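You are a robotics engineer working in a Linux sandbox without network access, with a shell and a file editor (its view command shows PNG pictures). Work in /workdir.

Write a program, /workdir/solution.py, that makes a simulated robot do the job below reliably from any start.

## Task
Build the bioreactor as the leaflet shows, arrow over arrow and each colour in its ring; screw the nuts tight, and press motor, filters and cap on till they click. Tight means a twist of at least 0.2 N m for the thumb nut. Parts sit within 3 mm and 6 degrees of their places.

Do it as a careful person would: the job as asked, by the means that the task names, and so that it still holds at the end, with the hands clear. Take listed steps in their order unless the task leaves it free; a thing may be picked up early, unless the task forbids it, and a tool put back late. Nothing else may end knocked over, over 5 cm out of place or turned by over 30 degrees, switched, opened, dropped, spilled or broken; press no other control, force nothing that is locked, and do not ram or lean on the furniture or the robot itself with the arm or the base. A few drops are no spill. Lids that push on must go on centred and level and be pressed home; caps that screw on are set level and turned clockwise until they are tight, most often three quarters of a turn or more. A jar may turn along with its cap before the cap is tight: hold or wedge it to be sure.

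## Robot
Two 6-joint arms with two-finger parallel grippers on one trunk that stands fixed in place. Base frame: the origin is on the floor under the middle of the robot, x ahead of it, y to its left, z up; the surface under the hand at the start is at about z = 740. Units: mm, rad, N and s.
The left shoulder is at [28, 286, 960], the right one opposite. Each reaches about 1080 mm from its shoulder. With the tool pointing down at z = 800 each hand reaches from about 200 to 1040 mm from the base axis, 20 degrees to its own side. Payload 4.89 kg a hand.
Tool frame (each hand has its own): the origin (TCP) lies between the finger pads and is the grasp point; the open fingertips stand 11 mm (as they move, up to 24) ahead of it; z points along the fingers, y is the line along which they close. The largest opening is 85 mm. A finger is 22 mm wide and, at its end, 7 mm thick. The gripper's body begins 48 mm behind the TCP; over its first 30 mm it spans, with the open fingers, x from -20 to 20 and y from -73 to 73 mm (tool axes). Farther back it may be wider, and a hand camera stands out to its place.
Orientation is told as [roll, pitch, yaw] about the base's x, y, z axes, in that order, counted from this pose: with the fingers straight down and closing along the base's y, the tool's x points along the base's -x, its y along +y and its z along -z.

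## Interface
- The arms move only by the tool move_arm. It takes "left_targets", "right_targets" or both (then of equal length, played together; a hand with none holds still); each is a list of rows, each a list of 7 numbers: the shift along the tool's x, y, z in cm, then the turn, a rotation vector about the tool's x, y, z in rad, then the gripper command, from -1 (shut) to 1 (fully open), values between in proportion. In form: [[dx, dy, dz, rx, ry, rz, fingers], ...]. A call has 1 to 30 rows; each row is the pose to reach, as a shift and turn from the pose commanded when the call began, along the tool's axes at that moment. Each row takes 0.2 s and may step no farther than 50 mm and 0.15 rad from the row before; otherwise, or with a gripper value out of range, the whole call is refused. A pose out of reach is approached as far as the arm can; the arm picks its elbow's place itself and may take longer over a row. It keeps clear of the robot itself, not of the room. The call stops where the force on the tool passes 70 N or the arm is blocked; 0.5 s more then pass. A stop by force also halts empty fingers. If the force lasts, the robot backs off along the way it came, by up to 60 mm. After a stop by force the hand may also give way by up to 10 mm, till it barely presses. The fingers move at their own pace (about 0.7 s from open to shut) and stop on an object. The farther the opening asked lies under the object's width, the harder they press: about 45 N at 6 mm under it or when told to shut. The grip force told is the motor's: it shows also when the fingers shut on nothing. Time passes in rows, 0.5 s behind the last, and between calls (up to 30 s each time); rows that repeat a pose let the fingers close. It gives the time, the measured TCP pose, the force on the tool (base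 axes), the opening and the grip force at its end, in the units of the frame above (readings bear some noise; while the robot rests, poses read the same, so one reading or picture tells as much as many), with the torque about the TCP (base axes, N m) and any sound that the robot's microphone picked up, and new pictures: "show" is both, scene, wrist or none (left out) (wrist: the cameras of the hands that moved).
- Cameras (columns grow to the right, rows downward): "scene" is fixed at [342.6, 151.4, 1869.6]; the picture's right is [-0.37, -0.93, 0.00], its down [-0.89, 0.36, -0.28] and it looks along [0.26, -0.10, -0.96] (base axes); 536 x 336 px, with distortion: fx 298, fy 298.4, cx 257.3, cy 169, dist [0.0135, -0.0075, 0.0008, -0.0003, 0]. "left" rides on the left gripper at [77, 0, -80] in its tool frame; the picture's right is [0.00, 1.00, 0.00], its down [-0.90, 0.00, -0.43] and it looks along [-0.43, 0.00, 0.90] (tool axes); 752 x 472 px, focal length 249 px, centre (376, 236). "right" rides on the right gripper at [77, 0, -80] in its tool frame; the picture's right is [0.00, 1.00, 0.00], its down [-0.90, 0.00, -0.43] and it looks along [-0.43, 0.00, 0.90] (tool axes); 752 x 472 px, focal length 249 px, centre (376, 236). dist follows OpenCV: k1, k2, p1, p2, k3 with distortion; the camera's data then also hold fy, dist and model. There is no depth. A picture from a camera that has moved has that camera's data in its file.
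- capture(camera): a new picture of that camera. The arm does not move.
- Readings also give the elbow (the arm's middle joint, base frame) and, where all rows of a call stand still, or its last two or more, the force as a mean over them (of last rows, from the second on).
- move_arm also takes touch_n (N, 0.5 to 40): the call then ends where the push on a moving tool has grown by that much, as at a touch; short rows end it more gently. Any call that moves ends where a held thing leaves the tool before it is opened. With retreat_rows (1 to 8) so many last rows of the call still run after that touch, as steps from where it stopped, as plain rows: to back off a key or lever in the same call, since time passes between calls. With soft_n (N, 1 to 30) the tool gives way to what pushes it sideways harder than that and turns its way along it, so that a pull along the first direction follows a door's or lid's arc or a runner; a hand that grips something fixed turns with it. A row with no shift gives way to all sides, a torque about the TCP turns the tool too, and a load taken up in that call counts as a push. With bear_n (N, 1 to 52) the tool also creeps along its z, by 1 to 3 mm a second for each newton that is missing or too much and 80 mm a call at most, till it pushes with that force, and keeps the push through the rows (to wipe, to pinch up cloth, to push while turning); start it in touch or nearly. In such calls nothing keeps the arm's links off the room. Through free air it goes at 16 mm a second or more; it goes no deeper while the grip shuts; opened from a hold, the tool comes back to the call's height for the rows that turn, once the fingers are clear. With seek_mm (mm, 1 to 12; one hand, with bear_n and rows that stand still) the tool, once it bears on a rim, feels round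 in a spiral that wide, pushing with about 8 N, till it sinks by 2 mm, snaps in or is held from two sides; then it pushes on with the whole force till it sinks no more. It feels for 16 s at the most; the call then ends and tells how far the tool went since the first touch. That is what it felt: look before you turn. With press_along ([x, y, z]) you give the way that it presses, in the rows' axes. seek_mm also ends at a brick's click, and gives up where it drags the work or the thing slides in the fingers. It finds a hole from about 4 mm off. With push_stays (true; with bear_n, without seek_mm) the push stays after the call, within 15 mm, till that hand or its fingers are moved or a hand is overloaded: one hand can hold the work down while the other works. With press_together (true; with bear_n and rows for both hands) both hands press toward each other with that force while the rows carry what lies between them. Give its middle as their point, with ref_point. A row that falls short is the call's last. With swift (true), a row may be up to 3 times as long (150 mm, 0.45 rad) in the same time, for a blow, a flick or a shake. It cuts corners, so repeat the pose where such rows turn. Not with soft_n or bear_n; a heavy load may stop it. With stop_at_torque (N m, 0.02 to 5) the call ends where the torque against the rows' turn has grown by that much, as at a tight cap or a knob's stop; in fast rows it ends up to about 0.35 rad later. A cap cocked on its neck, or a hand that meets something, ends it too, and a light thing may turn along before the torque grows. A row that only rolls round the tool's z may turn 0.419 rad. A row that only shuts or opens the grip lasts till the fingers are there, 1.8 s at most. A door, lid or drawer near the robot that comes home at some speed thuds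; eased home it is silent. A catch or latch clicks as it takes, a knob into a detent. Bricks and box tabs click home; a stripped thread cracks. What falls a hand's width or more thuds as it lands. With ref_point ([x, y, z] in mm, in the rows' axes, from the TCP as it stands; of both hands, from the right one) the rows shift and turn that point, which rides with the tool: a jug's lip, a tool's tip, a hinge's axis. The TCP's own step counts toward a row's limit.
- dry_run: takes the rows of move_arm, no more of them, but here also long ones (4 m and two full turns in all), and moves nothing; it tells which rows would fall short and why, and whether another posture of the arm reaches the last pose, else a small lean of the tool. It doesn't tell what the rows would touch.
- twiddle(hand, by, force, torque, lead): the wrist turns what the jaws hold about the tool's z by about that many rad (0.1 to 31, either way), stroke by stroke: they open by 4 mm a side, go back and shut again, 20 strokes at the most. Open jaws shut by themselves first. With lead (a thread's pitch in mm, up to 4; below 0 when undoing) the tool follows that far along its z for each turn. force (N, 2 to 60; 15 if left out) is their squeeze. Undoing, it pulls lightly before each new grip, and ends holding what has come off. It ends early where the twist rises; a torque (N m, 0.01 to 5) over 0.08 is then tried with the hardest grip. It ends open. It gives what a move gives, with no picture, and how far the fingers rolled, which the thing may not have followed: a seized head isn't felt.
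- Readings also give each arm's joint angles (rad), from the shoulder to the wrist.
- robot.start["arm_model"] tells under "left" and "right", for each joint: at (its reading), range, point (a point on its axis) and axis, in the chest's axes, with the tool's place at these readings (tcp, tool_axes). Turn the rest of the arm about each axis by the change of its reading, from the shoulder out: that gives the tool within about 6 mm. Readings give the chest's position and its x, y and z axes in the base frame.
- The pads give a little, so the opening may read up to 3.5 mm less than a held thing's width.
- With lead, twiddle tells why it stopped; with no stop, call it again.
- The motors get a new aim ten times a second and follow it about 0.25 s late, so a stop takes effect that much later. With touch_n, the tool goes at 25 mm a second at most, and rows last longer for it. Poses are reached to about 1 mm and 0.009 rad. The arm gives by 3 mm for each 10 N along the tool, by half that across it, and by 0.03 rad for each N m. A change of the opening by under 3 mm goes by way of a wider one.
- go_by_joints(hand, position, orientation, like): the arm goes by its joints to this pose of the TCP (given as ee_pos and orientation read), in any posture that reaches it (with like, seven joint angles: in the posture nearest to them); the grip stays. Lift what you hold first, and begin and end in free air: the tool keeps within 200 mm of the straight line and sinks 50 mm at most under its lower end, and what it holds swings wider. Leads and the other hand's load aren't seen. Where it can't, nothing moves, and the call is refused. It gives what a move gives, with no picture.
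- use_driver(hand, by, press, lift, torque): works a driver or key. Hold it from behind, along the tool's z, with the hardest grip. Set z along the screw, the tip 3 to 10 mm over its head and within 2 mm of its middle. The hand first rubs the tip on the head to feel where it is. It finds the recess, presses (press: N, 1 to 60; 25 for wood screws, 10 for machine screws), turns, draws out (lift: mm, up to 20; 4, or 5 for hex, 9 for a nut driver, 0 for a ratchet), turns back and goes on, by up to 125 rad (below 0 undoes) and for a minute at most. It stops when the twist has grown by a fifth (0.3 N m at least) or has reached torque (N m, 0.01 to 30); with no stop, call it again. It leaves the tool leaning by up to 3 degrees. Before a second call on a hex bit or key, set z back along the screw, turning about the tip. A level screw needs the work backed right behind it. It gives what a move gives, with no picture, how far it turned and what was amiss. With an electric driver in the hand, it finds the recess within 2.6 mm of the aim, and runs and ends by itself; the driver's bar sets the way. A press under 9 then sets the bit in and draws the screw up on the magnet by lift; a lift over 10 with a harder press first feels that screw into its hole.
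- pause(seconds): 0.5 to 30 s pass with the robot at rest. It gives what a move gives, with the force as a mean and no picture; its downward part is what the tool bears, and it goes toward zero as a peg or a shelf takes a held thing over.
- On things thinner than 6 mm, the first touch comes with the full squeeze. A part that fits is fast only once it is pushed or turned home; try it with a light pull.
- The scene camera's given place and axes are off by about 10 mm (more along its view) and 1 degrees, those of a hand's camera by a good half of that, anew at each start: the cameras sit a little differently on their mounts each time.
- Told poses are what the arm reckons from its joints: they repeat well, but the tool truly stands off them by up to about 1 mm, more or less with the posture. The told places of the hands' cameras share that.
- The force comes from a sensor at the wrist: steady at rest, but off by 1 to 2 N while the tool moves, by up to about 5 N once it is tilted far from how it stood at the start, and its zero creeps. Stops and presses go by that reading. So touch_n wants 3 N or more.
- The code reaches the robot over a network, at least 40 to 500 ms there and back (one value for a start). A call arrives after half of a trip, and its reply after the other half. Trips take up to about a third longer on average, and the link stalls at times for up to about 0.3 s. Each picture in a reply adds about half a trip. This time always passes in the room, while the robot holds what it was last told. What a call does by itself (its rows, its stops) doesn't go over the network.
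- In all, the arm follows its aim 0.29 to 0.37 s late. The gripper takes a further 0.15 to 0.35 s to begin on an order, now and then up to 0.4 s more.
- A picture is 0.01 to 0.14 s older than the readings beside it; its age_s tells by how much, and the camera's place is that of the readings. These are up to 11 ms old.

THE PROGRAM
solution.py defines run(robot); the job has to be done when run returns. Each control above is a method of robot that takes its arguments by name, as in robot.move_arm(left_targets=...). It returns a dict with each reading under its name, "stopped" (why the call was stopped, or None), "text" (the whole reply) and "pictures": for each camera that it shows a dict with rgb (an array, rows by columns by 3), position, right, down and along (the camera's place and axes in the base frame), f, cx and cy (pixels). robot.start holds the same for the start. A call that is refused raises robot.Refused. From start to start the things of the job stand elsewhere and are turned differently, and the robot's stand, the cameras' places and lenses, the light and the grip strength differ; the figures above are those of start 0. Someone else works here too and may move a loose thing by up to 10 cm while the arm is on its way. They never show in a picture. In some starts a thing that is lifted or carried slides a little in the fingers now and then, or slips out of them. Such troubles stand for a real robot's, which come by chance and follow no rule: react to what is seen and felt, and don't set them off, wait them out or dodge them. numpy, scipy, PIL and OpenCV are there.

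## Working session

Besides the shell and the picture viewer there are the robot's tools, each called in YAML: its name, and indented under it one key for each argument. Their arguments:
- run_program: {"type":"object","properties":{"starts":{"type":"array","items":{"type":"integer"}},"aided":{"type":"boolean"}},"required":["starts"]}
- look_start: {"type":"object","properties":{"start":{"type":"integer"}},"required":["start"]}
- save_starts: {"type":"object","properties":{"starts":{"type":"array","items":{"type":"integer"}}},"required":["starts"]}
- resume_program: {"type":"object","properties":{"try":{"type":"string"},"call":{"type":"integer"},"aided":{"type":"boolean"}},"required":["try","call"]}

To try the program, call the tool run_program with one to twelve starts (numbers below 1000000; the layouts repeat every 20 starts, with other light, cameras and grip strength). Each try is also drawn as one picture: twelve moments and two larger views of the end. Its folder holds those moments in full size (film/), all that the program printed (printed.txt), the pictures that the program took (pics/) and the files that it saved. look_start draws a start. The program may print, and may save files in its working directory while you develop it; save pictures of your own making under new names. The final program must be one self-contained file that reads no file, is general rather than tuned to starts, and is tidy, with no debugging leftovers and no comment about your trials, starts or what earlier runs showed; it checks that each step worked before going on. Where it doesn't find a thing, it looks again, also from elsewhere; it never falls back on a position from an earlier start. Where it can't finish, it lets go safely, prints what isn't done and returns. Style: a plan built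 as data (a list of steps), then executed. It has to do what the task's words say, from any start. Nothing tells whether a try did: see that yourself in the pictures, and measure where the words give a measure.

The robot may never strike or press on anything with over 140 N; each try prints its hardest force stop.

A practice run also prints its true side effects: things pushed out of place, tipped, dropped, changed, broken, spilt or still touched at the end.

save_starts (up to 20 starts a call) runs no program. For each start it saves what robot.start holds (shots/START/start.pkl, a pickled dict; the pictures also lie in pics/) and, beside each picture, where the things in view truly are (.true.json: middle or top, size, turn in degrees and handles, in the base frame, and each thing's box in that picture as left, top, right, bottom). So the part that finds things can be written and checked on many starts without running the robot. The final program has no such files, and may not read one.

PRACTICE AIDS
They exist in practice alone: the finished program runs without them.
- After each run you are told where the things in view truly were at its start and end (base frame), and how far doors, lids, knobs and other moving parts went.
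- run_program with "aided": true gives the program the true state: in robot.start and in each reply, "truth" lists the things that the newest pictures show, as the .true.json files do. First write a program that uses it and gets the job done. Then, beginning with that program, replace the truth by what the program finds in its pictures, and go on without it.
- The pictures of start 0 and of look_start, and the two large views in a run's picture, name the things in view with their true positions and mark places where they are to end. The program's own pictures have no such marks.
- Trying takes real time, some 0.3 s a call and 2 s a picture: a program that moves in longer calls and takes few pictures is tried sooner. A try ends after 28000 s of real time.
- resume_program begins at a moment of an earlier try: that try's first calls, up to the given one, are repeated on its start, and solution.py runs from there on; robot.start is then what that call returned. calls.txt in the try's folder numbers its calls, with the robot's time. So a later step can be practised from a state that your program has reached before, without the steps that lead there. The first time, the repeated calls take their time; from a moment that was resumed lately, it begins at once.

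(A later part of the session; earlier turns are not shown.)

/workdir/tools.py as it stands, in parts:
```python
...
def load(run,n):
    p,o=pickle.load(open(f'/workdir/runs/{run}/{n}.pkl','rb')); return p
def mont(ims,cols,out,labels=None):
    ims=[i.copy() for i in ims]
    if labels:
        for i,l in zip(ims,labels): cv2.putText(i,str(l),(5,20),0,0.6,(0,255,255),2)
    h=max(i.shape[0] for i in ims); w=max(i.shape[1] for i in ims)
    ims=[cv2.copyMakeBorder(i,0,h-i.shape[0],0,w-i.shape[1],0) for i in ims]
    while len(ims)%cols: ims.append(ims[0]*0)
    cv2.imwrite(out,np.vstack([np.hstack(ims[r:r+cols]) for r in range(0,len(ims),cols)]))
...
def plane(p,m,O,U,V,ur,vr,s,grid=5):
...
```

View /workdir/tmp/a.png

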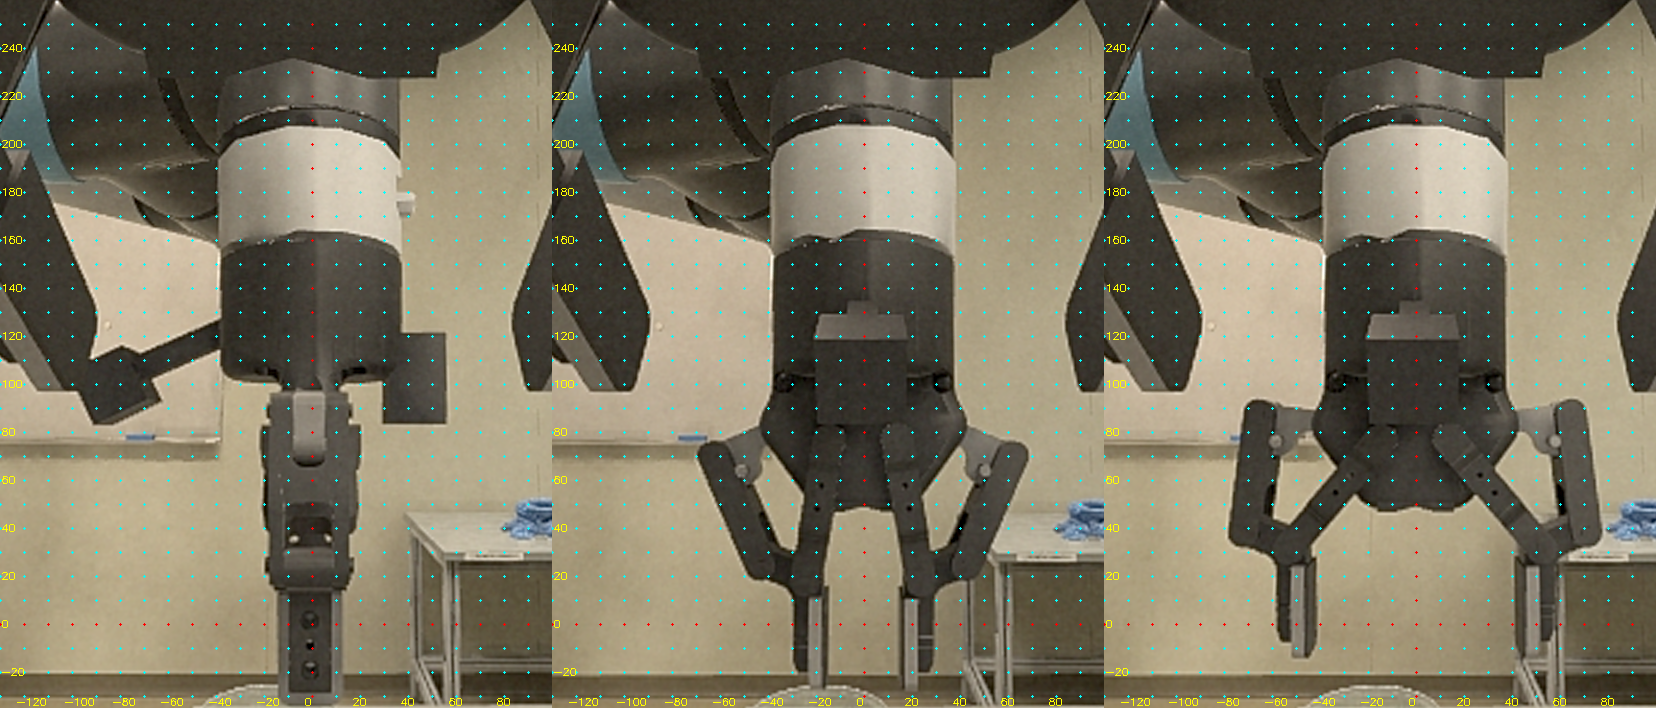

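View /workdir/tmp/b.png

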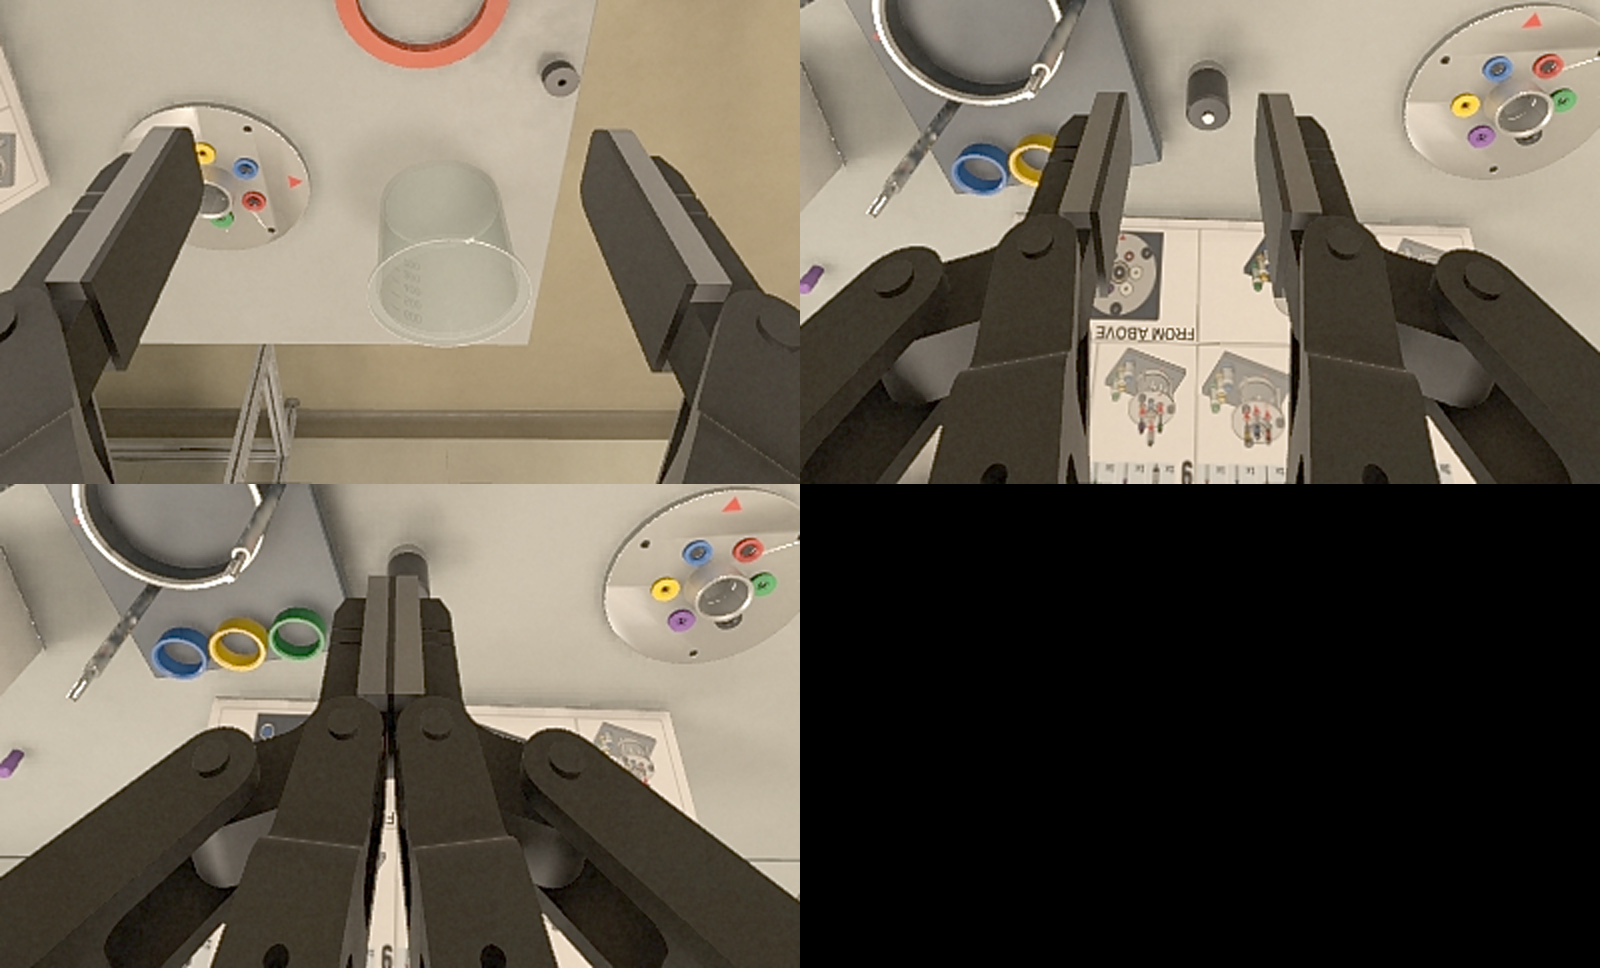

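```bash
mkdir -p /workdir/src; cd /workdir; cat > src/a_head.py <<'E'
"""Builds the bench bioreactor of the leaflet with two arms and their hand cameras.

Every part is a set of tubes and boxes. The same shapes serve to find the part in
pictures, to keep the hands clear of it, and to check that it sits in its place.
Lengths are in mm, angles in rad, poses are 4 x 4 matrices in the base frame.
"""
from collections import namedtuple
from functools import cached_property

import cv2
import numpy as np
from scipy.spatial.transform import Rotation

E
cat > src/b_geom.py <<'E'
# ----------------------------------------------------------------------------- geometry

UP = np.array([0.0, 0.0, 1.0])
Tube = namedtuple("Tube", "colour r z0 z1 bore x y", defaults=(0.0, 0.0, 0.0))
Box = namedtuple("Box", "colour x0 x1 y0 y1 z0 z1")


def shift(x=0.0, y=0.0, z=0.0):
    pose = np.eye(4)
    pose[:3, 3] = x, y, z
    return pose


def turn(x=0.0, y=0.0, z=0.0):
    pose = np.eye(4)
    pose[:3, :3] = Rotation.from_rotvec([x, y, z]).as_matrix()
    return pose


def inverse(pose):
    return np.linalg.inv(pose)


def carry(pose, points):
    return np.asarray(points, float) @ pose[:3, :3].T + pose[:3, 3]


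def rotvec(pose):
    return Rotation.from_matrix(pose[:3, :3]).as_rotvec()


def heading(pose):
    return np.arctan2(pose[1, 0], pose[0, 0])


def lean(pose):
    return np.arccos(np.clip(pose[2, 2], -1, 1))


def wrap(angle):
    return (angle + np.pi) % (2 * np.pi) - np.pi


def unit(v):
    return v / (np.linalg.norm(v, axis=-1, keepdims=True) + 1e-12)


def polar(r, degrees):
    return r * np.cos(np.radians(degrees)), r * np.sin(np.radians(degrees))


def ramp(value, low, high):
    return np.clip((value - low) / (high - low), 0, 1)


def nudged(pose, step):
    """The pose shifted by step[:3] and turned about its own origin by step[3:], in base axes."""
    new = turn(*step[3:]) @ pose
    new[:3, 3] = pose[:3, 3] + step[:3]
    return new


def slab(origin, rays, low, high):
    a, b = (low - origin) / rays, (high - origin) / rays
    return np.minimum(a, b), np.maximum(a, b)


class Body:
    """A rigid thing: its solids in its own frame, and its pose."""

    def __init__(self, name, solids, pose=None):
        self.name, self.solids, self.pose = name, solids, pose
        self.tubes = np.array([s[1:] for s in solids if isinstance(s, Tube)], float).reshape(-1, 6)
        self.boxes = np.array([s[1:] for s in solids if isinstance(s, Box)], float).reshape(-1, 6)
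        r, z0, z1, _, x, y = self.tubes.T
        bounds = np.vstack([np.c_[x - r, x + r, y - r, y + r, z0, z1], self.boxes])
        self.low, self.high = bounds[:, ::2].min(0), bounds[:, 1::2].max(0)
        self.radius = np.linalg.norm(self.high - self.low) / 2

    def at(self, pose):
        return Body(self.name, self.solids, pose)

    @property
    def place(self):
        return self.pose[:3, 3]

    @property
    def middle(self):
        return carry(self.pose, (self.low + self.high) / 2)

    def hides(self, eye, points, grow):
        """Which points lie behind this body, grown by some mm, as seen from the eye."""
        rays = points - eye
        along = np.clip(rays @ (self.middle - eye) / np.sum(rays ** 2, 1), 0, 1)
        near = np.linalg.norm(eye + along[:, None] * rays - self.middle, axis=1) < self.radius + abs(grow)
        hidden = np.zeros(len(points), bool)
        if not near.any():
            return hidden
        o = carry(inverse(self.pose), eye)
        d = (rays[near] @ self.pose[:3, :3] + 1e-9).T[:, :, None]
        spans = [slab(o[k], d[k], self.boxes[:, 2 * k] - grow, self.boxes[:, 2 * k + 1] + grow) for k in range(3)]
        enter, leave = np.max([s[0] for s in spans], 0), np.min([s[1] for s in spans], 0)
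        hit = np.any((enter < np.minimum(leave, 1)) & (leave > 0), 1)
        r, z0, z1, bore, x, y = self.tubes.T
        flat = d[0] ** 2 + d[1] ** 2
        mid = ((x - o[0]) * d[0] + (y - o[1]) * d[1]) / flat
        miss = (x - o[0]) ** 2 + (y - o[1]) ** 2 - mid ** 2 * flat
        outer = np.sqrt(np.maximum((r + grow) ** 2 - miss, 0) / flat)
        inner = np.sqrt(np.maximum(np.where(bore > 0, bore - grow, 0) ** 2 - miss, 0) / flat)
        enter, leave = slab(o[2], d[2], z0 - grow, z1 + grow)
        enter, leave = np.maximum(enter, mid - outer), np.minimum(leave, mid + outer)
        enter = np.where(abs(enter - mid) < inner, mid + inner, enter)
        thick = z1 - z0 + 2 * grow > 0
        hidden[near] = hit | np.any((enter < np.minimum(leave, 1)) & (leave > 0) & thick, 1)
        return hidden

    def gap(self, points):
        """Distance of each point from the body; below zero inside it."""
        p = carry(inverse(self.pose), points)
        r, z0, z1, bore, x, y = self.tubes.T
        out = np.hypot(p[:, :1] - x, p[:, 1:2] - y)
        across = np.maximum(out - r, np.where(bore > 0, bore - out, -np.inf))
        height = np.maximum(z0 - p[:, 2:], p[:, 2:] - z1)
        tubes = np.hypot(np.maximum(across, 0), np.maximum(height, 0)) + np.minimum(np.maximum(across, height), 0)
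        q = np.maximum(self.boxes[:, ::2] - p[:, None], p[:, None] - self.boxes[:, 1::2])
        boxes = np.linalg.norm(np.maximum(q, 0), axis=2) + np.minimum(q.max(2), 0)
        return np.hstack([tubes, boxes]).min(1)

    def skin(self, spacing):
        """Points all over the surface, in the body's frame."""
        def steps(a, b):
            return np.linspace(a, b, int(np.ceil((b - a) / spacing)) + 1)
        points = []
        for r, z0, z1, bore, x, y in self.tubes:
            rings = [(r, z) for z in steps(z0, z1)] + [(s, z) for s in steps(bore, r)[:-1] for z in (z0, z1)]
            points += [circle(s, z, x, y, spacing)[0] for s, z in rings]
        for box in self.boxes:
            grid = np.stack(np.meshgrid(*[steps(*box[k:k + 2]) for k in (0, 2, 4)]), -1).reshape(-1, 3)
            points.append(grid[np.any((grid == box[::2]) | (grid == box[1::2]), 1)])
        return np.vstack(points)

    def outline(self, eye, spacing):
        """Points on the edges that may show from the eye, and the edges' directions (own frame)."""
        eye = carry(inverse(self.pose), eye)
        edges = []
        for s in self.solids:
            if s.colour is None:
                continue
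            if isinstance(s, Tube):
                edges += [circle(r, z, s.x, s.y, spacing) for r in {s.r, s.bore} - {0} for z in {s.z0, s.z1}]
                bearing = np.arctan2(eye[1] - s.y, eye[0] - s.x)
                graze = np.arccos(min(1, s.r / (np.hypot(eye[0] - s.x, eye[1] - s.y) + 1e-9)))
                for a in (bearing - graze, bearing + graze) if graze > 0 and s.z1 - s.z0 > 2 else ():
                    x, y = s.x + s.r * np.cos(a), s.y + s.r * np.sin(a)
                    edges.append(segment((x, y, s.z0), (x, y, s.z1), spacing))
            else:
                corners = np.array([[x, y, z] for x in s[1:3] for y in s[3:5] for z in s[5:7]])
                edges += [segment(corners[i], corners[i | bit], spacing)
                          for i in range(8) for bit in (1, 2, 4) if not i & bit]
        return np.vstack([e[0] for e in edges]), np.vstack([e[1] for e in edges])


def circle(r, z, x, y, spacing):
    a = np.linspace(0, 2 * np.pi, int(np.clip(2 * np.pi * r / spacing, 8, 96)), endpoint=False)
    return np.c_[x + r * np.cos(a), y + r * np.sin(a), z + 0 * a], np.c_[-np.sin(a), np.cos(a), 0 * a]


def segment(a, b, spacing):
    a, b = np.array(a, float), np.array(b, float)
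    n = int(min(np.linalg.norm(b - a) / spacing, 30))
    return a + ((np.arange(n) + 0.5) / max(n, 1))[:, None] * (b - a), np.tile(unit(b - a), (n, 1))


E
cat > src/c_parts.py <<'E'
# ----------------------------------------------------------------------------- the parts

TABLE = 740.0
STUDS = [polar(72, a) for a in (90, 215, 325)]
PORTS = {c: polar(38, 60 * k) for k, c in enumerate(("yellow", "purple", "dark", "green", "red", "blue"))}
PORT_BORES = dict(yellow=3.4, purple=3.4, dark=5.4, green=3.4, red=6.4, blue=6.4)
RINGS = dict(green=(126, 48), yellow=(126, 0), blue=(126, -48))
RACK_HOLES = dict(red=(-75, -24), blue=(-25, -24), yellow=(25, -24), green=(75, -24), purple=(75, 24),
                  dark=(20, 24), tan=(-46, 24))
DECK, RACK_TOP = 24.0, 107.0


def bottle(colour):
    return [Tube("white", 16.5, 0, 53), Tube(None, 14, 53, 60), Tube(colour, 12, 60, 73)]


def probe(colour, r):
    return [Tube("steel", r, 0, 79), Tube(colour, 8, 79, 109), Tube("steel", 5, 109, 119)]


def pipe(colour, length):
    return [Tube("steel", 3, 0, length), Tube(colour, 8, length, length + 20),
            Tube("steel", 3, length + 20, length + 30)]


def air_filter(colour):
    return [Tube("white", 6, 0, 11.5), Tube(None, 13.5, 11.5, 12.5), Tube(colour, 14, 12.5, 19.2),
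            Tube("white", 14, 19.9, 20), Tube("white", 3, 20, 32)]


NUT = [Tube(None, 7.5, 0, 4), Tube("dark", 13.3, 4, 16, 3.2)]
SHAPES = {
    "stand": [Box("slate", -96, 154, -88, 92, 0, DECK), Tube("steel", 61, DECK, 42, 56)]
    + [Tube(c, 21.5, DECK, 40, 17.5, *xy) for c, xy in RINGS.items()]
    + [Tube("steel", r, z0, z1, 0, *xy) for xy in STUDS for r, z0, z1 in ((5, DECK, 116), (3, 116, 137))],
    "rack": [Box("white", -100, 100, -48, 48, 92, RACK_TOP), Box(None, -100, 100, -48, 48, 0, 92)],
    "green bottle": bottle("green"), "yellow bottle": bottle("yellow"), "blue bottle": bottle("blue"),
    "vessel": [Tube("glass", 54, 0, 86, 51), Tube("glass", 62, 86, 90, 51)],
    "gasket": [Tube("red", 50, 0, 9, 47), Tube("red", 62, 9, 12, 47)],
    "head plate": [Tube("steel", 84, 0, 8, 18), Tube("steel", 22, 8, 25, 18)]
    + [Tube(c, 10.3, 8, 12, PORT_BORES[c], *xy) for c, xy in PORTS.items()]
    + [Tube("dark", 3.7, 8, 8.01, 0, *xy) for xy in STUDS],
    "nut 1": NUT, "nut 2": NUT, "nut 3": NUT,
    "stirrer": [Tube(None, 16, 0, 13), Tube("steel", 3, 13, 76), Tube("tan", 17.5, 76, 97), Tube("tan", 20.5, 97, 101),
                Tube("tan", 14.5, 101, 118), Tube("steel", 4.5, 118, 128)],
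    "temperature probe": probe("yellow", 3), "oxygen probe": probe("blue", 6), "acidity probe": probe("red", 6),
    "condenser": [Tube("steel", 5, 0, 15), Tube("dark", 10, 17, 29), Tube("steel", 10, 29, 64),
                  Tube("steel", 3, 64, 75)],
    "sampling pipe": pipe("purple", 71), "sparger": pipe("green", 83),
    "motor": [Tube("steel", 15.5, 0, 10), Tube("dark", 15.5, 10, 46), Tube("dark", 13.5, 46, 48),
              Tube("steel", 4, 48, 53)],
    "cap": [Tube("purple", 5.5, 0, 8), Tube("purple", 6.5, 8, 18)],
    "exhaust filter": air_filter("dark"), "air filter": air_filter("green"),
}


def fingertip(width):
    """How far the fingertips stand ahead of the TCP at this opening."""
    return np.sqrt(57.15 ** 2 - (width / 2 - 4.9) ** 2) - 32


def gripper(width, pose=None):
    tip, w = fingertip(width), width / 2
    side = [("dark", 11, w, w + 7.5, tip - 37.5, tip), (None, 8, w + 7, w + 14, tip - 40, tip - 6),
            (None, 15, w, w + 22, tip - 50, tip - 38), (None, 15, w + 15, w + 35, tip - 58, tip - 43),
            (None, 20, min(w, 15), w + 14, -60, tip - 48), (None, 11, w + 22, 48 + 0.7 * w, -60, tip - 55),
            (None, 20, 0, 68 + 0.2 * w, -93, -58)]
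    solids = [Box(c, -x, x, *sorted((sign * y0, sign * y1)), z0, z1) for sign in (1, -1) for c, x, y0, y1, z0, z1 in side]
    return Body("gripper", solids + [Box(None, -20, 20, -30, 30, -100, -48)], pose)


E
cat > src/d_vision.py <<'E'
# ----------------------------------------------------------------------------- pictures

HUES = dict(red=(4, 14), yellow=(43, 11), green=(135, 32), blue=(216, 20), purple=(280, 26), tan=(36, 12))
FLAT = np.array([30, 30, 0.01, 1e-5, 1e-5, 0.2])


class Camera:
    """A hand camera, with the correction of its mount that calibration finds."""

    def __init__(self):
        self.mount = np.eye(4)


class View:
    """One picture of a hand camera, with the hand as it stood."""

    def __init__(self, picture, camera, hand):
        self.rgb = picture["rgb"]
        self.f, self.centre = picture["f"], np.array([picture["cx"], picture["cy"]])
        self.told = shift(*picture["position"])
        axes = np.array([picture["right"], picture["down"], picture["along"]]).T
        self.told[:3, :3] = Rotation.from_matrix(axes).as_matrix()
        self.camera, self.hand = camera, hand
        self.maps = {}

    @property
    def pose(self):
        return self.told @ self.camera.mount

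    @property
    def eye(self):
        return self.pose[:3, 3]

    def pixels(self, points):
        pose = self.pose
        q = (points - pose[:3, 3]) @ pose[:3, :3]
        return self.centre + self.f * q[..., :2] / np.maximum(q[..., 2:], 1e-3)

    def inside(self, uv, margin=5):
        return np.all((uv > margin) & (uv < np.array(self.rgb.shape[1::-1]) - 1 - margin), -1)

    def shows(self, points, others=(), grow=1.5):
        """Which points are in the picture and hidden neither by the hand nor by other bodies."""
        seen = self.inside(self.pixels(points))
        eye = self.eye
        for body in [self.hand, *others]:
            if seen.any() and body.name != "vessel":
                seen[seen] = ~body.hides(eye, points[seen], grow)
        return seen

    @cached_property
    def balanced(self):
        """The picture with the table's grey at 1 in every channel."""
        x, y = np.meshgrid(np.arange(450, 1000, 12.0), np.arange(-550, 550, 12.0))
        points = np.c_[x.ravel(), y.ravel(), np.full(x.size, TABLE)]
        uv = self.pixels(points[self.shows(points)]).astype(int)
        grey = self.rgb[uv[:, 1], uv[:, 0]] if len(uv) > 50 else self.rgb[::8, ::8].reshape(-1, 3)
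        level = grey.sum(1, dtype=float)
        low, high = np.percentile(level, [45, 80])
        return self.rgb.astype(np.float32) / grey[(level >= low) & (level <= high)].mean(0).astype(np.float32)

    @cached_property
    def smooth(self):
        return cv2.GaussianBlur(self.balanced, (0, 0), 0.7)

    def likeness(self, colour):
        """For each pixel, from 0 to 1, how much it looks like this colour."""
        if colour not in self.maps:
            hue, saturation, value = cv2.split(cv2.cvtColor(self.smooth, cv2.COLOR_RGB2HSV))
            if colour in HUES:
                middle, width = HUES[colour]
                like = ramp(abs((hue - middle + 180) % 360 - 180), 1.5 * width, width) * ramp(value * saturation, 0.05, 0.12)
                if colour == "tan":
                    like *= ramp(saturation, 0.15, 0.25) * ramp(saturation, 0.68, 0.55)
                else:
                    like *= ramp(saturation, *((0.5, 0.65) if colour == "yellow" else (0.25, 0.42)))
            elif colour == "white":
                like = ramp(value, 0.85, 1.15) * ramp(saturation, 0.3, 0.18)
            else:
                like = ramp(value, 0.75, 0.55) * ramp(value * saturation, 0.2, 0.12)
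            self.maps[colour] = (like * 255).astype(np.uint8)
        return self.maps[colour].astype(np.float32) / 255


def sample(image, uv):
    uv = uv.astype(np.float32)
    return cv2.remap(image, uv[..., 0], uv[..., 1], cv2.INTER_LINEAR, borderMode=cv2.BORDER_REPLICATE)


def visible_edges(body, view, others):
    """Edge points of the body that the view shows: own frame, pixels, and normals in the picture."""
    eye = view.eye
    scale = np.linalg.norm(body.middle - eye) / view.f
    own, along = body.outline(eye, 3 * scale)
    points = carry(body.pose, own)
    if body.name == "gripper":
        seen = view.inside(view.pixels(points))
    else:
        seen = view.shows(points, [b for b in others if b.name != body.name])
    if body.name != "vessel" and seen.any():
        seen[seen] = ~body.hides(eye, points[seen], -0.25)
    points, along = points[seen], along[seen] @ body.pose[:3, :3].T
    uv = view.pixels(points)
    tangent = unit(view.pixels(points + 0.1 * along) - uv)
    return own[seen], uv, tangent[:, ::-1] * [1, -1]


def contrast(view, uv, normal, offsets):
    """The picture's contrast across edges, at offsets (pixels) along their normals."""
    at = uv[:, None] + offsets[:, None] * normal[:, None]
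    across, along = 0.6 * normal[:, None], normal[:, None, ::-1] * [1, -1]
    step = sum(sample(view.smooth, at + k * along + across) - sample(view.smooth, at + k * along - across)
               for k in (-1, 0, 1))
    return np.linalg.norm(step, axis=2) / 3


Match = namedtuple("Match", "body view own normal target weight")


def match_edges(body, view, others, reach):
    """Pairs the body's edge points with the picture's edges within reach (pixels)."""
    own, uv, normal = visible_edges(body, view, others)
    if len(own) < 6:
        return None
    offsets = np.arange(-reach - 0.5, reach + 0.6, 0.5)
    strength = contrast(view, uv, normal, offsets)
    left, mid, right = strength[:, :-2], strength[:, 1:-1], strength[:, 2:]
    peaks = mid * ((mid >= left) & (mid > right))
    best = np.argmax(np.sqrt(peaks) * np.exp(-0.5 * (offsets[1:-1] / reach) ** 2), 1)
    pick = np.arange(len(own)), best
    bend = np.minimum(left[pick] + right[pick] - 2 * mid[pick], -1e-6)
    offset = offsets[best + 1] + np.clip(0.25 * (left[pick] - right[pick]) / bend, -0.25, 0.25)
    faint = 0.35 if body.name == "vessel" else 1.0
    weight = ramp(peaks[pick], 0.025 * faint, 0.15 * faint)
    return Match(body, view, own, normal, np.sum(uv * normal, 1) + offset, weight)


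def misfit(match):
    points = carry(match.body.pose, match.own)
    return np.sum(match.view.pixels(points) * match.normal, 1) - match.target, points


def fit(bodies, views, others=(), freedom=FLAT, reaches=(4, 2.5, 1.5), calibrate=False):
    """Moves the bodies, and with calibrate the cameras' mounts, until edges and pictures agree.

    freedom gives the expected size of the shift and turn along each base axis.
    """
    cameras = list(dict.fromkeys(v.camera for v in views)) if calibrate else []
    slot = {id(thing): slice(6 * k, 6 * k + 6) for k, thing in enumerate([*bodies, *cameras])}
    prior = np.concatenate([freedom] * len(bodies) + [[8, 8, 8, 0.015, 0.015, 0.015]] * len(cameras)) ** -2.0
    moved = np.zeros(len(prior))
    for reach in reaches:
        pairs = [(b, v, others) for v in views for b in bodies] + [(v.hand, v, ()) for v in views if calibrate]
        matches = [m for m in (match_edges(*pair, reach) for pair in pairs) if m]
        for _ in range(4):
            system, pull = np.diag(prior), -prior * moved
            for m in matches:
                error, points = misfit(m)
                axes = m.view.pose[:3, :3]
                q = (points - m.view.eye) @ axes
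                g = m.view.f / q[:, 2:] * np.c_[m.normal, -np.sum(m.normal * q[:, :2], 1) / q[:, 2]]
                blocks = {id(m.body): np.c_[g @ axes.T, np.cross(points - m.body.place, g @ axes.T)],
                          id(m.view.camera): -np.c_[g, np.cross(q, g)]}
                blocks = [(slot[key], block) for key, block in blocks.items() if key in slot]
                weight = m.weight / (1 + (error / (0.3 * reach)) ** 2) ** 2
                for rows, a in blocks:
                    pull[rows] -= a.T @ (weight * error)
                    for columns, b in blocks:
                        system[rows, columns] += a.T @ (weight[:, None] * b)
            step = np.linalg.solve(system, pull)
            moved += step
            for body in bodies:
                body.pose = nudged(body.pose, step[slot[id(body)]])
            for camera in cameras:
                part = step[slot[id(camera)]]
                camera.mount = camera.mount @ shift(*part[:3]) @ turn(*part[3:])


E
cat > dev.py <<'E'
import glob,sys,pickle,os
sys.path.insert(0,'/workdir')
import tools as TL
_src=''.join(open(f).read() for f in sorted(glob.glob('/workdir/src/*.py')))
open('/workdir/tmp/all_src.py','w').write(_src)
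exec(compile(_src,'/workdir/tmp/all_src.py','exec'))
np.set_printoptions(precision=2,suppress=True,linewidth=170)
MOUNT=np.eye(4); MOUNT[:3,3]=[77,0,-80]
_a=np.arcsin(0.43); MOUNT[:3,:3]=np.array([[0,1,0],[-np.cos(_a),0,-np.sin(_a)],[-np.sin(_a),0,np.cos(_a)]]).T
def mk(p,cam,w=85.3,o=None,h=None):
    v=View(p,cam,None)
    if o is not None and h+'_ee_pos' in o:
        T=shift(*o[h+'_ee_pos']); T[:3,:3]=Rotation.from_euler('xyz',o[h+'_orientation']).as_matrix()@np.diag([-1.,1,-1]); w=o[h+'_gripper_width']
    else: T=v.told@inverse(MOUNT)
    v.hand=gripper(w,T); return v
def cam_of(m):
    c=Camera(); c.mount=shift(*m[:3])@turn(*m[3:]); return c
def draw(v,bodies,others=(),s=3,box=None,pad=15):
    E=[visible_edges(b,v,others)[1] for b in bodies]
    U=np.vstack(E)
    if box is None:
        if not len(U): return np.zeros((50,50,3),np.uint8)
        lo=np.maximum(U.min(0)-pad,0).astype(int); hi=(U.max(0)+pad).astype(int); box=(*lo,*hi)
    im=v.rgb[box[1]:box[3],box[0]:box[2],::-1]
    if s<0: s=-s/max(im.shape[:2])
    im=cv2.resize((255*(im/255.)**0.8).astype(np.uint8),None,fx=s,fy=s,interpolation=cv2.INTER_CUBIC)
    for u in U:
        q=(u-box[:2]+0.5)*s-0.5; cv2.circle(im,(int(round(q[0])),int(round(q[1]))),1,(255,255,0),-1)
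    return im
def show(b): return f"{b.name}: {b.place} yaw {np.degrees(heading(b.pose)):.2f} lean {np.degrees(lean(b.pose)):.2f}"
E
cat > tmp/meas.py <<'E'
exec(open('/workdir/dev.py').read())
r='005_start0'
CL,CR=cam_of(TL.ML),cam_of(TL.MR)
V={n:mk(TL.load(r,n),CL) for n in [f'cl{k}' for k in range(7)]+[f'plate{k}' for k in range(4)]+'ves0 ves1 gas0 gas1 st0 st1 st2 mot0 mot1 nut0 nut1'.split()}
V.update({n:mk(TL.load(r,n),CR) for n in [f'cr{k}' for k in range(7)]+[f'rack{k}' for k in range(4)]+['sti0','sti1','fil0','fil1']})
def B(n,x,y,a=0,z=740): return Body(n,SHAPES[n],shift(x,y,z)@turn(z=np.radians(a)))
W=[B('stand',679.5,-50.5,12),B('head plate',760,351.5,-86.5),B('gasket',582,165),B('vessel',558,380),B('nut 1',509.4,9.9),B('motor',744.7,108.1),B('blue bottle',531,-233),B('stirrer',498,-301),B('air filter',572.2,-344.8),B('rack',785.5,-314.5,-89),B('yellow bottle',661,-438),B('green bottle',696,-542)]
if __name__=='__main__':
    import time; t=time.time()
    vs=[v for n,v in V.items() if not n.startswith('fil')]
    fit(W,[v for v in vs if v.camera is CL],W)
    fit(W,vs,W,calibrate=True,reaches=(4,3,2,1.5))
    print(time.time()-t)
    for b in W: print(show(b))
    for c in (CL,CR): print(c.mount[:3,3],rotvec(c.mount)*1000)
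    TL.mont([draw(V['st0'],W[:1],W,-700),draw(V['st1'],W[:1],W,-700),draw(V['plate1'],W[1:2],W,-700),draw(V['ves1'],W[3:4],W,-700)],2,'/workdir/tmp/a.png')
    TL.mont([draw(V['gas1'],W[2:3],W,-700),draw(V['rack0'],W[9:10],W,-700),draw(V['rack1'],W[9:10],W,-700),draw(V['st0'],[V['st0'].hand],W,-700)],2,'/workdir/tmp/b.png')
E
python3 tmp/meas.py
```

```text
4.698293685913086
stand: [679.61 -50.09 740.  ] yaw 12.17 lean 0.00
head plate: [760.3  351.71 739.99] yaw -86.26 lean 0.00
gasket: [583.25 165.16 740.02] yaw -8.25 lean 0.00
vessel: [558.43 380.83 740.  ] yaw 4.10 lean 0.00
nut 1: [508.75  10.01 740.  ] yaw 0.09 lean 0.00
motor: [744.42 108.11 740.01] yaw -4.34 lean 0.00
blue bottle: [ 531.38 -232.9   740.  ] yaw -2.37 lean 0.00
stirrer: [ 497.44 -301.37  740.  ] yaw -5.27 lean 0.00
air filter: [ 572.17 -343.99  740.  ] yaw -2.65 lean 0.00
rack: [ 786.56 -311.38  740.  ] yaw -88.99 lean 0.00
yellow bottle: [ 660.35 -438.76  740.  ] yaw -1.20 lean 0.00
green bottle: [ 694.77 -542.44  740.  ] yaw 1.92 lean 0.00
[ 0.86 -2.51  5.77] [-7.91  6.75 -6.55]
[-2.28  1.1  -3.01] [4.17 4.37 6.34]
```

View /workdir/tmp/a.png

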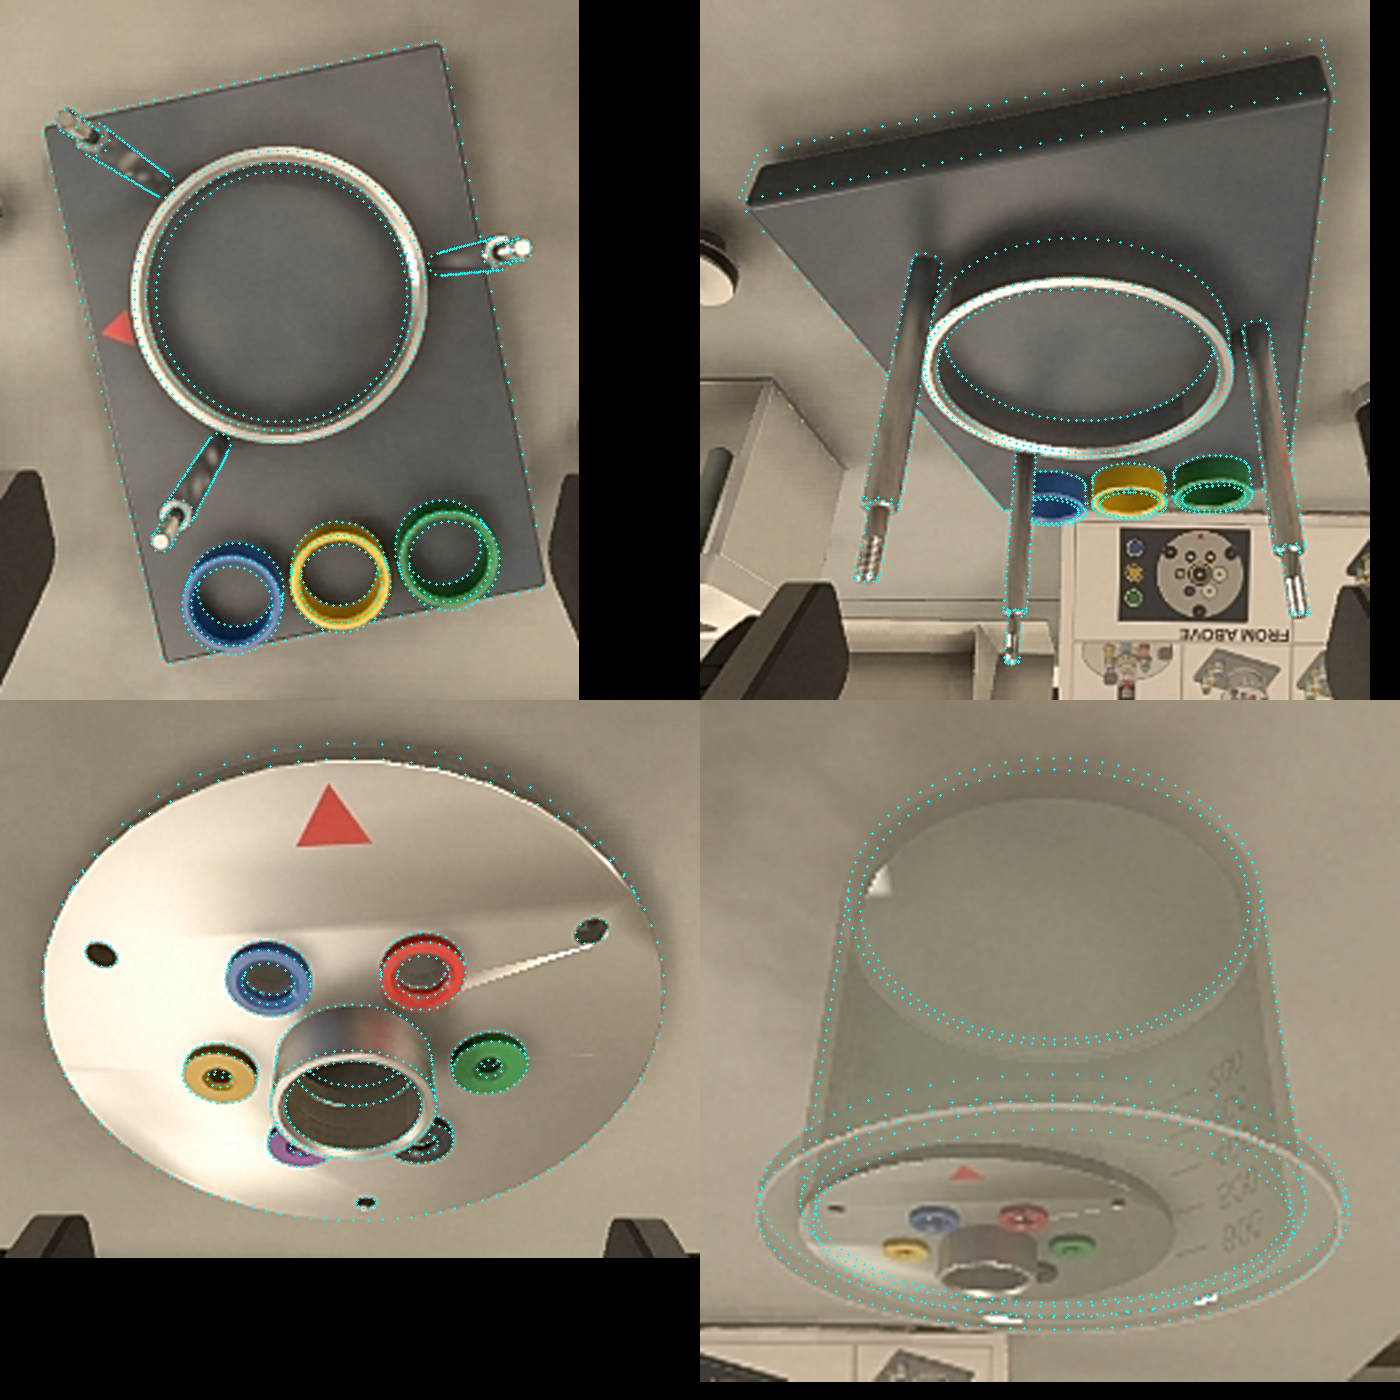

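View /workdir/tmp/b.png

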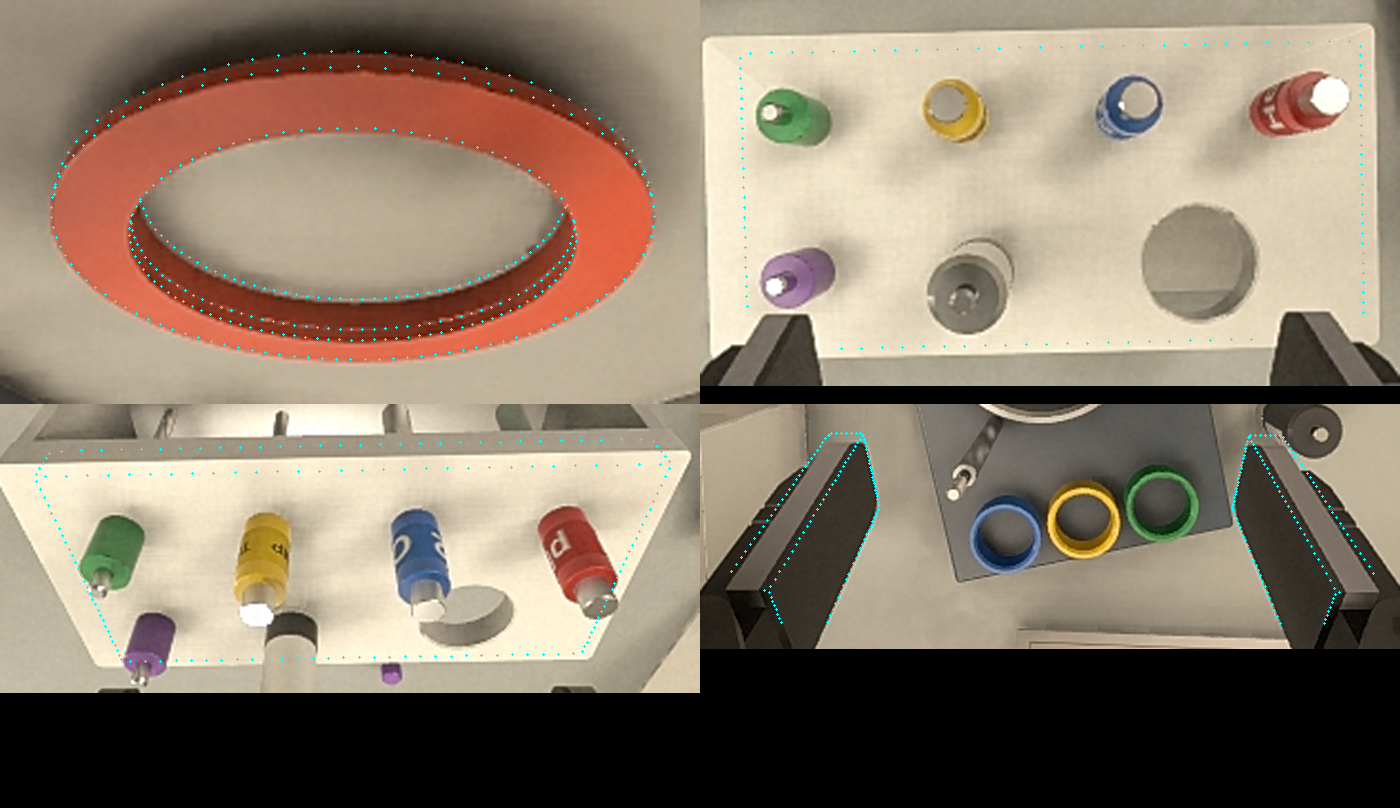

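```bash
cd /workdir; cat > tmp/meas2.py <<'E'
exec(open('/workdir/tmp/meas.py').read().split("if __name__")[0])
vs=[v for n,v in V.items() if not n.startswith('fil')]
fit(W,[v for v in vs if v.camera is CL],W)
fit(W,vs,W,calibrate=True,reaches=(4,3,2,1.5))
def circ(b,views,r,z,x=0,y=0,free='rz',rng=1.5):
    from scipy.optimize import minimize
    own,al=circle(r,z,x,y,1.0)
    vis=[]
    for v in views:
        P=carry(b.pose,own); s=v.shows(P,[o for o in W if o is not b])
        if b.name!='vessel' and s.any(): s[s]=~b.hides(v.eye,P[s],-0.3)
        if s.sum()>5: vis.append((v,s))
    def sc(d):
        q=dict(r=r,z=z,x=x,y=y)
        for k,e in zip(free,d): q[k]+=e
        a=np.linspace(0,2*np.pi,len(own),endpoint=False)
        P=carry(b.pose,np.c_[q['x']+q['r']*np.cos(a),q['y']+q['r']*np.sin(a),q['z']+0*a]); A=al@b.pose[:3,:3].T
        t=0;n=0
        for v,s in vis:
            uv=v.pixels(P[s]); T=unit(v.pixels(P[s]+.1*A[s])-uv)
            t+=np.sqrt(contrast(v,uv,T[:,::-1]*[1,-1],np.array([0.]))).sum(); n+=s.sum()
        return -t/max(n,1)
    g=[np.array([a,c]+[0]*(len(free)-2)) for a in np.arange(-rng,rng+.01,.5) for c in np.arange(-rng,rng+.01,.5)]
    d0=min(g,key=sc)
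    o=minimize(sc,d0,method='Nelder-Mead',options=dict(initial_simplex=np.vstack([d0,d0+0.4*np.eye(len(free))]),xatol=.03,fatol=1e-4))
    q=dict(r=r,z=z,x=x,y=y)
    print(b.name,{k:round(q[k],1) for k in q},'->',{k:round(float(q[k]+e),2) for k,e in zip(free,o.x)},round(o.fun**2,2))
S=[V[n] for n in ['st0','st1','st2']+[f'cl{k}' for k in range(7)]+[f'cr{k}' for k in range(7)]]
if __name__=='__main__':
  for xy in RINGS.values():
    circ(W[0],S,21.5,40,*xy,free='rzxy'); circ(W[0],S,17.5,40,*xy,free='rzxy')
  circ(W[0],S,21.5,24,126,0)
  circ(W[0],S,61,42,free='rzxy');circ(W[0],S,56,42,free='rzxy');circ(W[0],S,55,24,free='rz')
  P=[V[f'plate{k}'] for k in range(4)]
  for c,xy in PORTS.items():
    circ(W[1],P,10.3,12,*xy,free='rzxy'); circ(W[1],P,PORT_BORES[c],12,*xy,rng=1)
  for xy in STUDS: circ(W[1],P,3.7,8,*xy,free='rzxy')
  for a in ((84,8),(22,25),(18,25),(22,8)): circ(W[1],P,*a)
  G=[V[n] for n in ('gas0','gas1','cl0','cl1','cl2','cl4')]
  for a in ((62,12),(47,12),(47,0),(62,9)): circ(W[2],G,*a,rng=1)
  G=[V[n] for n in ('ves0','ves1','cl0','cl5','cl6','cl4')]
  for a in ((62,90),(51,90),(54,0),(50,4),(54,86)): circ(W[3],G,*a,rng=2)
  G=[V[n] for n in ('nut0','nut1')]
  for a in ((13.3,16),(3.2,16),(13.3,4)): circ(W[4],G,*a)
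  pickle.dump((CL.mount,CR.mount,{b.name:b.pose for b in W}),open('/workdir/tmp/w0.pkl','wb'))
  ML=np.r_[CL.mount[:3,3],rotvec(CL.mount)]; MR=np.r_[CR.mount[:3,3],rotvec(CR.mount)]
  TL.mont([TL.top(TL.load(r,'rack0'),MR,(785.5,-314.5),847,-89,(-115,125),(-60,60),5),TL.top(TL.load(r,'rack1'),MR,(785.5,-314.5),847,-89,(-115,125),(-60,60),5)],1,'/workdir/tmp/a.png')
  # finger corners
  T=V['st0'].hand.pose; 
  p=TL.load(r,'gas0'); T=V['gas0'].hand.pose
  TL.mont([TL.plane(p,ML,carry(T,[11,0,0]),T[:3,1],T[:3,2],(sg*45-15,sg*45+15),(-35,20),12,5) for sg in (-1,1)]+[TL.plane(p,ML,carry(T,[0,sg*42.65,0]),T[:3,0],T[:3,2],(-15,15),(-35,20),12,5) for sg in (-1,1)],4,'/workdir/tmp/b.png')
E
python3 tmp/meas2.py | sed 's/np.float64//g'
```

```text
stand {'r': 21.5, 'z': 40, 'x': 126, 'y': 48} -> {'r': 21.45, 'z': 37.91, 'x': 125.8, 'y': 47.58} 0.31
stand {'r': 17.5, 'z': 40, 'x': 126, 'y': 48} -> {'r': 17.98, 'z': 36.61, 'x': 125.62, 'y': 47.52} 0.32
stand {'r': 21.5, 'z': 40, 'x': 126, 'y': 0} -> {'r': 21.45, 'z': 38.25, 'x': 125.81, 'y': -0.28} 0.56
stand {'r': 17.5, 'z': 40, 'x': 126, 'y': 0} -> {'r': 17.54, 'z': 37.65, 'x': 125.66, 'y': 0.08} 0.49
stand {'r': 21.5, 'z': 40, 'x': 126, 'y': -48} -> {'r': 19.41, 'z': 37.79, 'x': 124.31, 'y': -46.41} 0.34
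stand {'r': 17.5, 'z': 40, 'x': 126, 'y': -48} -> {'r': 18.73, 'z': 39.11, 'x': 125.44, 'y': -47.98} 0.31
stand {'r': 21.5, 'z': 24, 'x': 126, 'y': 0} -> {'r': 21.28, 'z': 24.79} 0.23
stand {'r': 61, 'z': 42, 'x': 0, 'y': 0} -> {'r': 62.03, 'z': 42.19, 'x': -0.61, 'y': -0.3} 0.72
stand {'r': 56, 'z': 42, 'x': 0, 'y': 0} -> {'r': 56.72, 'z': 38.55, 'x': -0.45, 'y': -0.77} 0.51
stand {'r': 55, 'z': 24, 'x': 0, 'y': 0} -> {'r': 60.95, 'z': 15.84} 0.15
head plate {'r': 10.3, 'z': 12, 'x': (38.0), 'y': (0.0)} -> {'r': 10.24, 'z': 11.8, 'x': 38.03, 'y': 0.14} 0.44
head plate {'r': 3.4, 'z': 12, 'x': (38.0), 'y': (0.0)} -> {'r': 3.09, 'z': 10.56} 0.45
head plate {'r': 10.3, 'z': 12, 'x': (19.0), 'y': (32.9)} -> {'r': 10.3, 'z': 11.58, 'x': 19.11, 'y': 33.09} 0.46
head plate {'r': 3.4, 'z': 12, 'x': (19.0), 'y': (32.9)} -> {'r': 4.59, 'z': 11.98} 0.28
head plate {'r': 10.3, 'z': 12, 'x': (-19.0), 'y': (32.9)} -> {'r': 10.49, 'z': 11.58, 'x': -18.97, 'y': 32.8} 0.55
head plate {'r': 5.4, 'z': 12, 'x': (-19.0), 'y': (32.9)} -> {'r': 6.74, 'z': 11.91} 0.16
head plate {'r': 10.3, 'z': 12, 'x': (-38.0), 'y': (0.0)} -> {'r': 10.89, 'z': 9.85, 'x': -38.09, 'y': 0.1} 0.4
head plate {'r': 3.4, 'z': 12, 'x': (-38.0), 'y': (0.0)} -> {'r': 4.57, 'z': 12.31} 0.25
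head plate {'r': 10.3, 'z': 12, 'x': (-19.0), 'y': (-32.9)} -> {'r': 10.35, 'z': 11.62, 'x': -19.04, 'y': -32.83} 0.47
head plate {'r': 6.4, 'z': 12, 'x': (-19.0), 'y': (-32.9)} -> {'r': 6.27, 'z': 10.5} 0.27
head plate {'r': 10.3, 'z': 12, 'x': (19.0), 'y': (-32.9)} -> {'r': 10.95, 'z': 10.03, 'x': 18.88, 'y': -32.9} 0.46
head plate {'r': 6.4, 'z': 12, 'x': (19.0), 'y': (-32.9)} -> {'r': 6.34, 'z': 10.36} 0.28
head plate {'r': 3.7, 'z': 8, 'x': (0.0), 'y': (72.0)} -> {'r': 3.38, 'z': 7.45, 'x': 0.19, 'y': 72.18} 0.85
head plate {'r': 3.7, 'z': 8, 'x': (-59.0), 'y': (-41.3)} -> {'r': 3.57, 'z': 7.76, 'x': -59.06, 'y': -41.17} 0.82
head plate {'r': 3.7, 'z': 8, 'x': (59.0), 'y': (-41.3)} -> {'r': 3.6, 'z': 7.78, 'x': 58.92, 'y': -41.18} 0.92
head plate {'r': 84, 'z': 8, 'x': 0, 'y': 0} -> {'r': 83.71, 'z': 7.68} 0.4
head plate {'r': 22, 'z': 25, 'x': 0, 'y': 0} -> {'r': 19.88, 'z': 23.12} 0.38
head plate {'r': 18, 'z': 25, 'x': 0, 'y': 0} -> {'r': 19.65, 'z': 26.05} 0.53
head plate {'r': 22, 'z': 8, 'x': 0, 'y': 0} -> {'r': 22.0, 'z': 8.5} 0.22
gasket {'r': 62, 'z': 12, 'x': 0, 'y': 0} -> {'r': 61.79, 'z': 12.85} 0.25
gasket {'r': 47, 'z': 12, 'x': 0, 'y': 0} -> {'r': 46.93, 'z': 12.75} 0.34
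gasket {'r': 47, 'z': 0, 'x': 0, 'y': 0} -> {'r': 46.87, 'z': 1.28} 0.24
gasket {'r': 62, 'z': 9, 'x': 0, 'y': 0} -> {'r': 61.86, 'z': 9.29} 0.2
vessel {'r': 62, 'z': 90, 'x': 0, 'y': 0} -> {'r': 61.86, 'z': 90.58} 0.17
vessel {'r': 51, 'z': 90, 'x': 0, 'y': 0} -> {'r': 52.12, 'z': 90.12} 0.07
vessel {'r': 54, 'z': 0, 'x': 0, 'y': 0} -> {'r': 54.26, 'z': 0.09} 0.05
vessel {'r': 50, 'z': 4, 'x': 0, 'y': 0} -> {'r': 50.65, 'z': 7.79} 0.05
vessel {'r': 54, 'z': 86, 'x': 0, 'y': 0} -> {'r': 55.65, 'z': 83.82} 0.08
nut 1 {'r': 13.3, 'z': 16, 'x': 0, 'y': 0} -> {'r': 13.42, 'z': 16.87} 0.26
nut 1 {'r': 3.2, 'z': 16, 'x': 0, 'y': 0} -> {'r': 3.13, 'z': 16.71} 0.34
nut 1 {'r': 13.3, 'z': 4, 'x': 0, 'y': 0} -> {'r': 13.19, 'z': 6.08} 0.18
```

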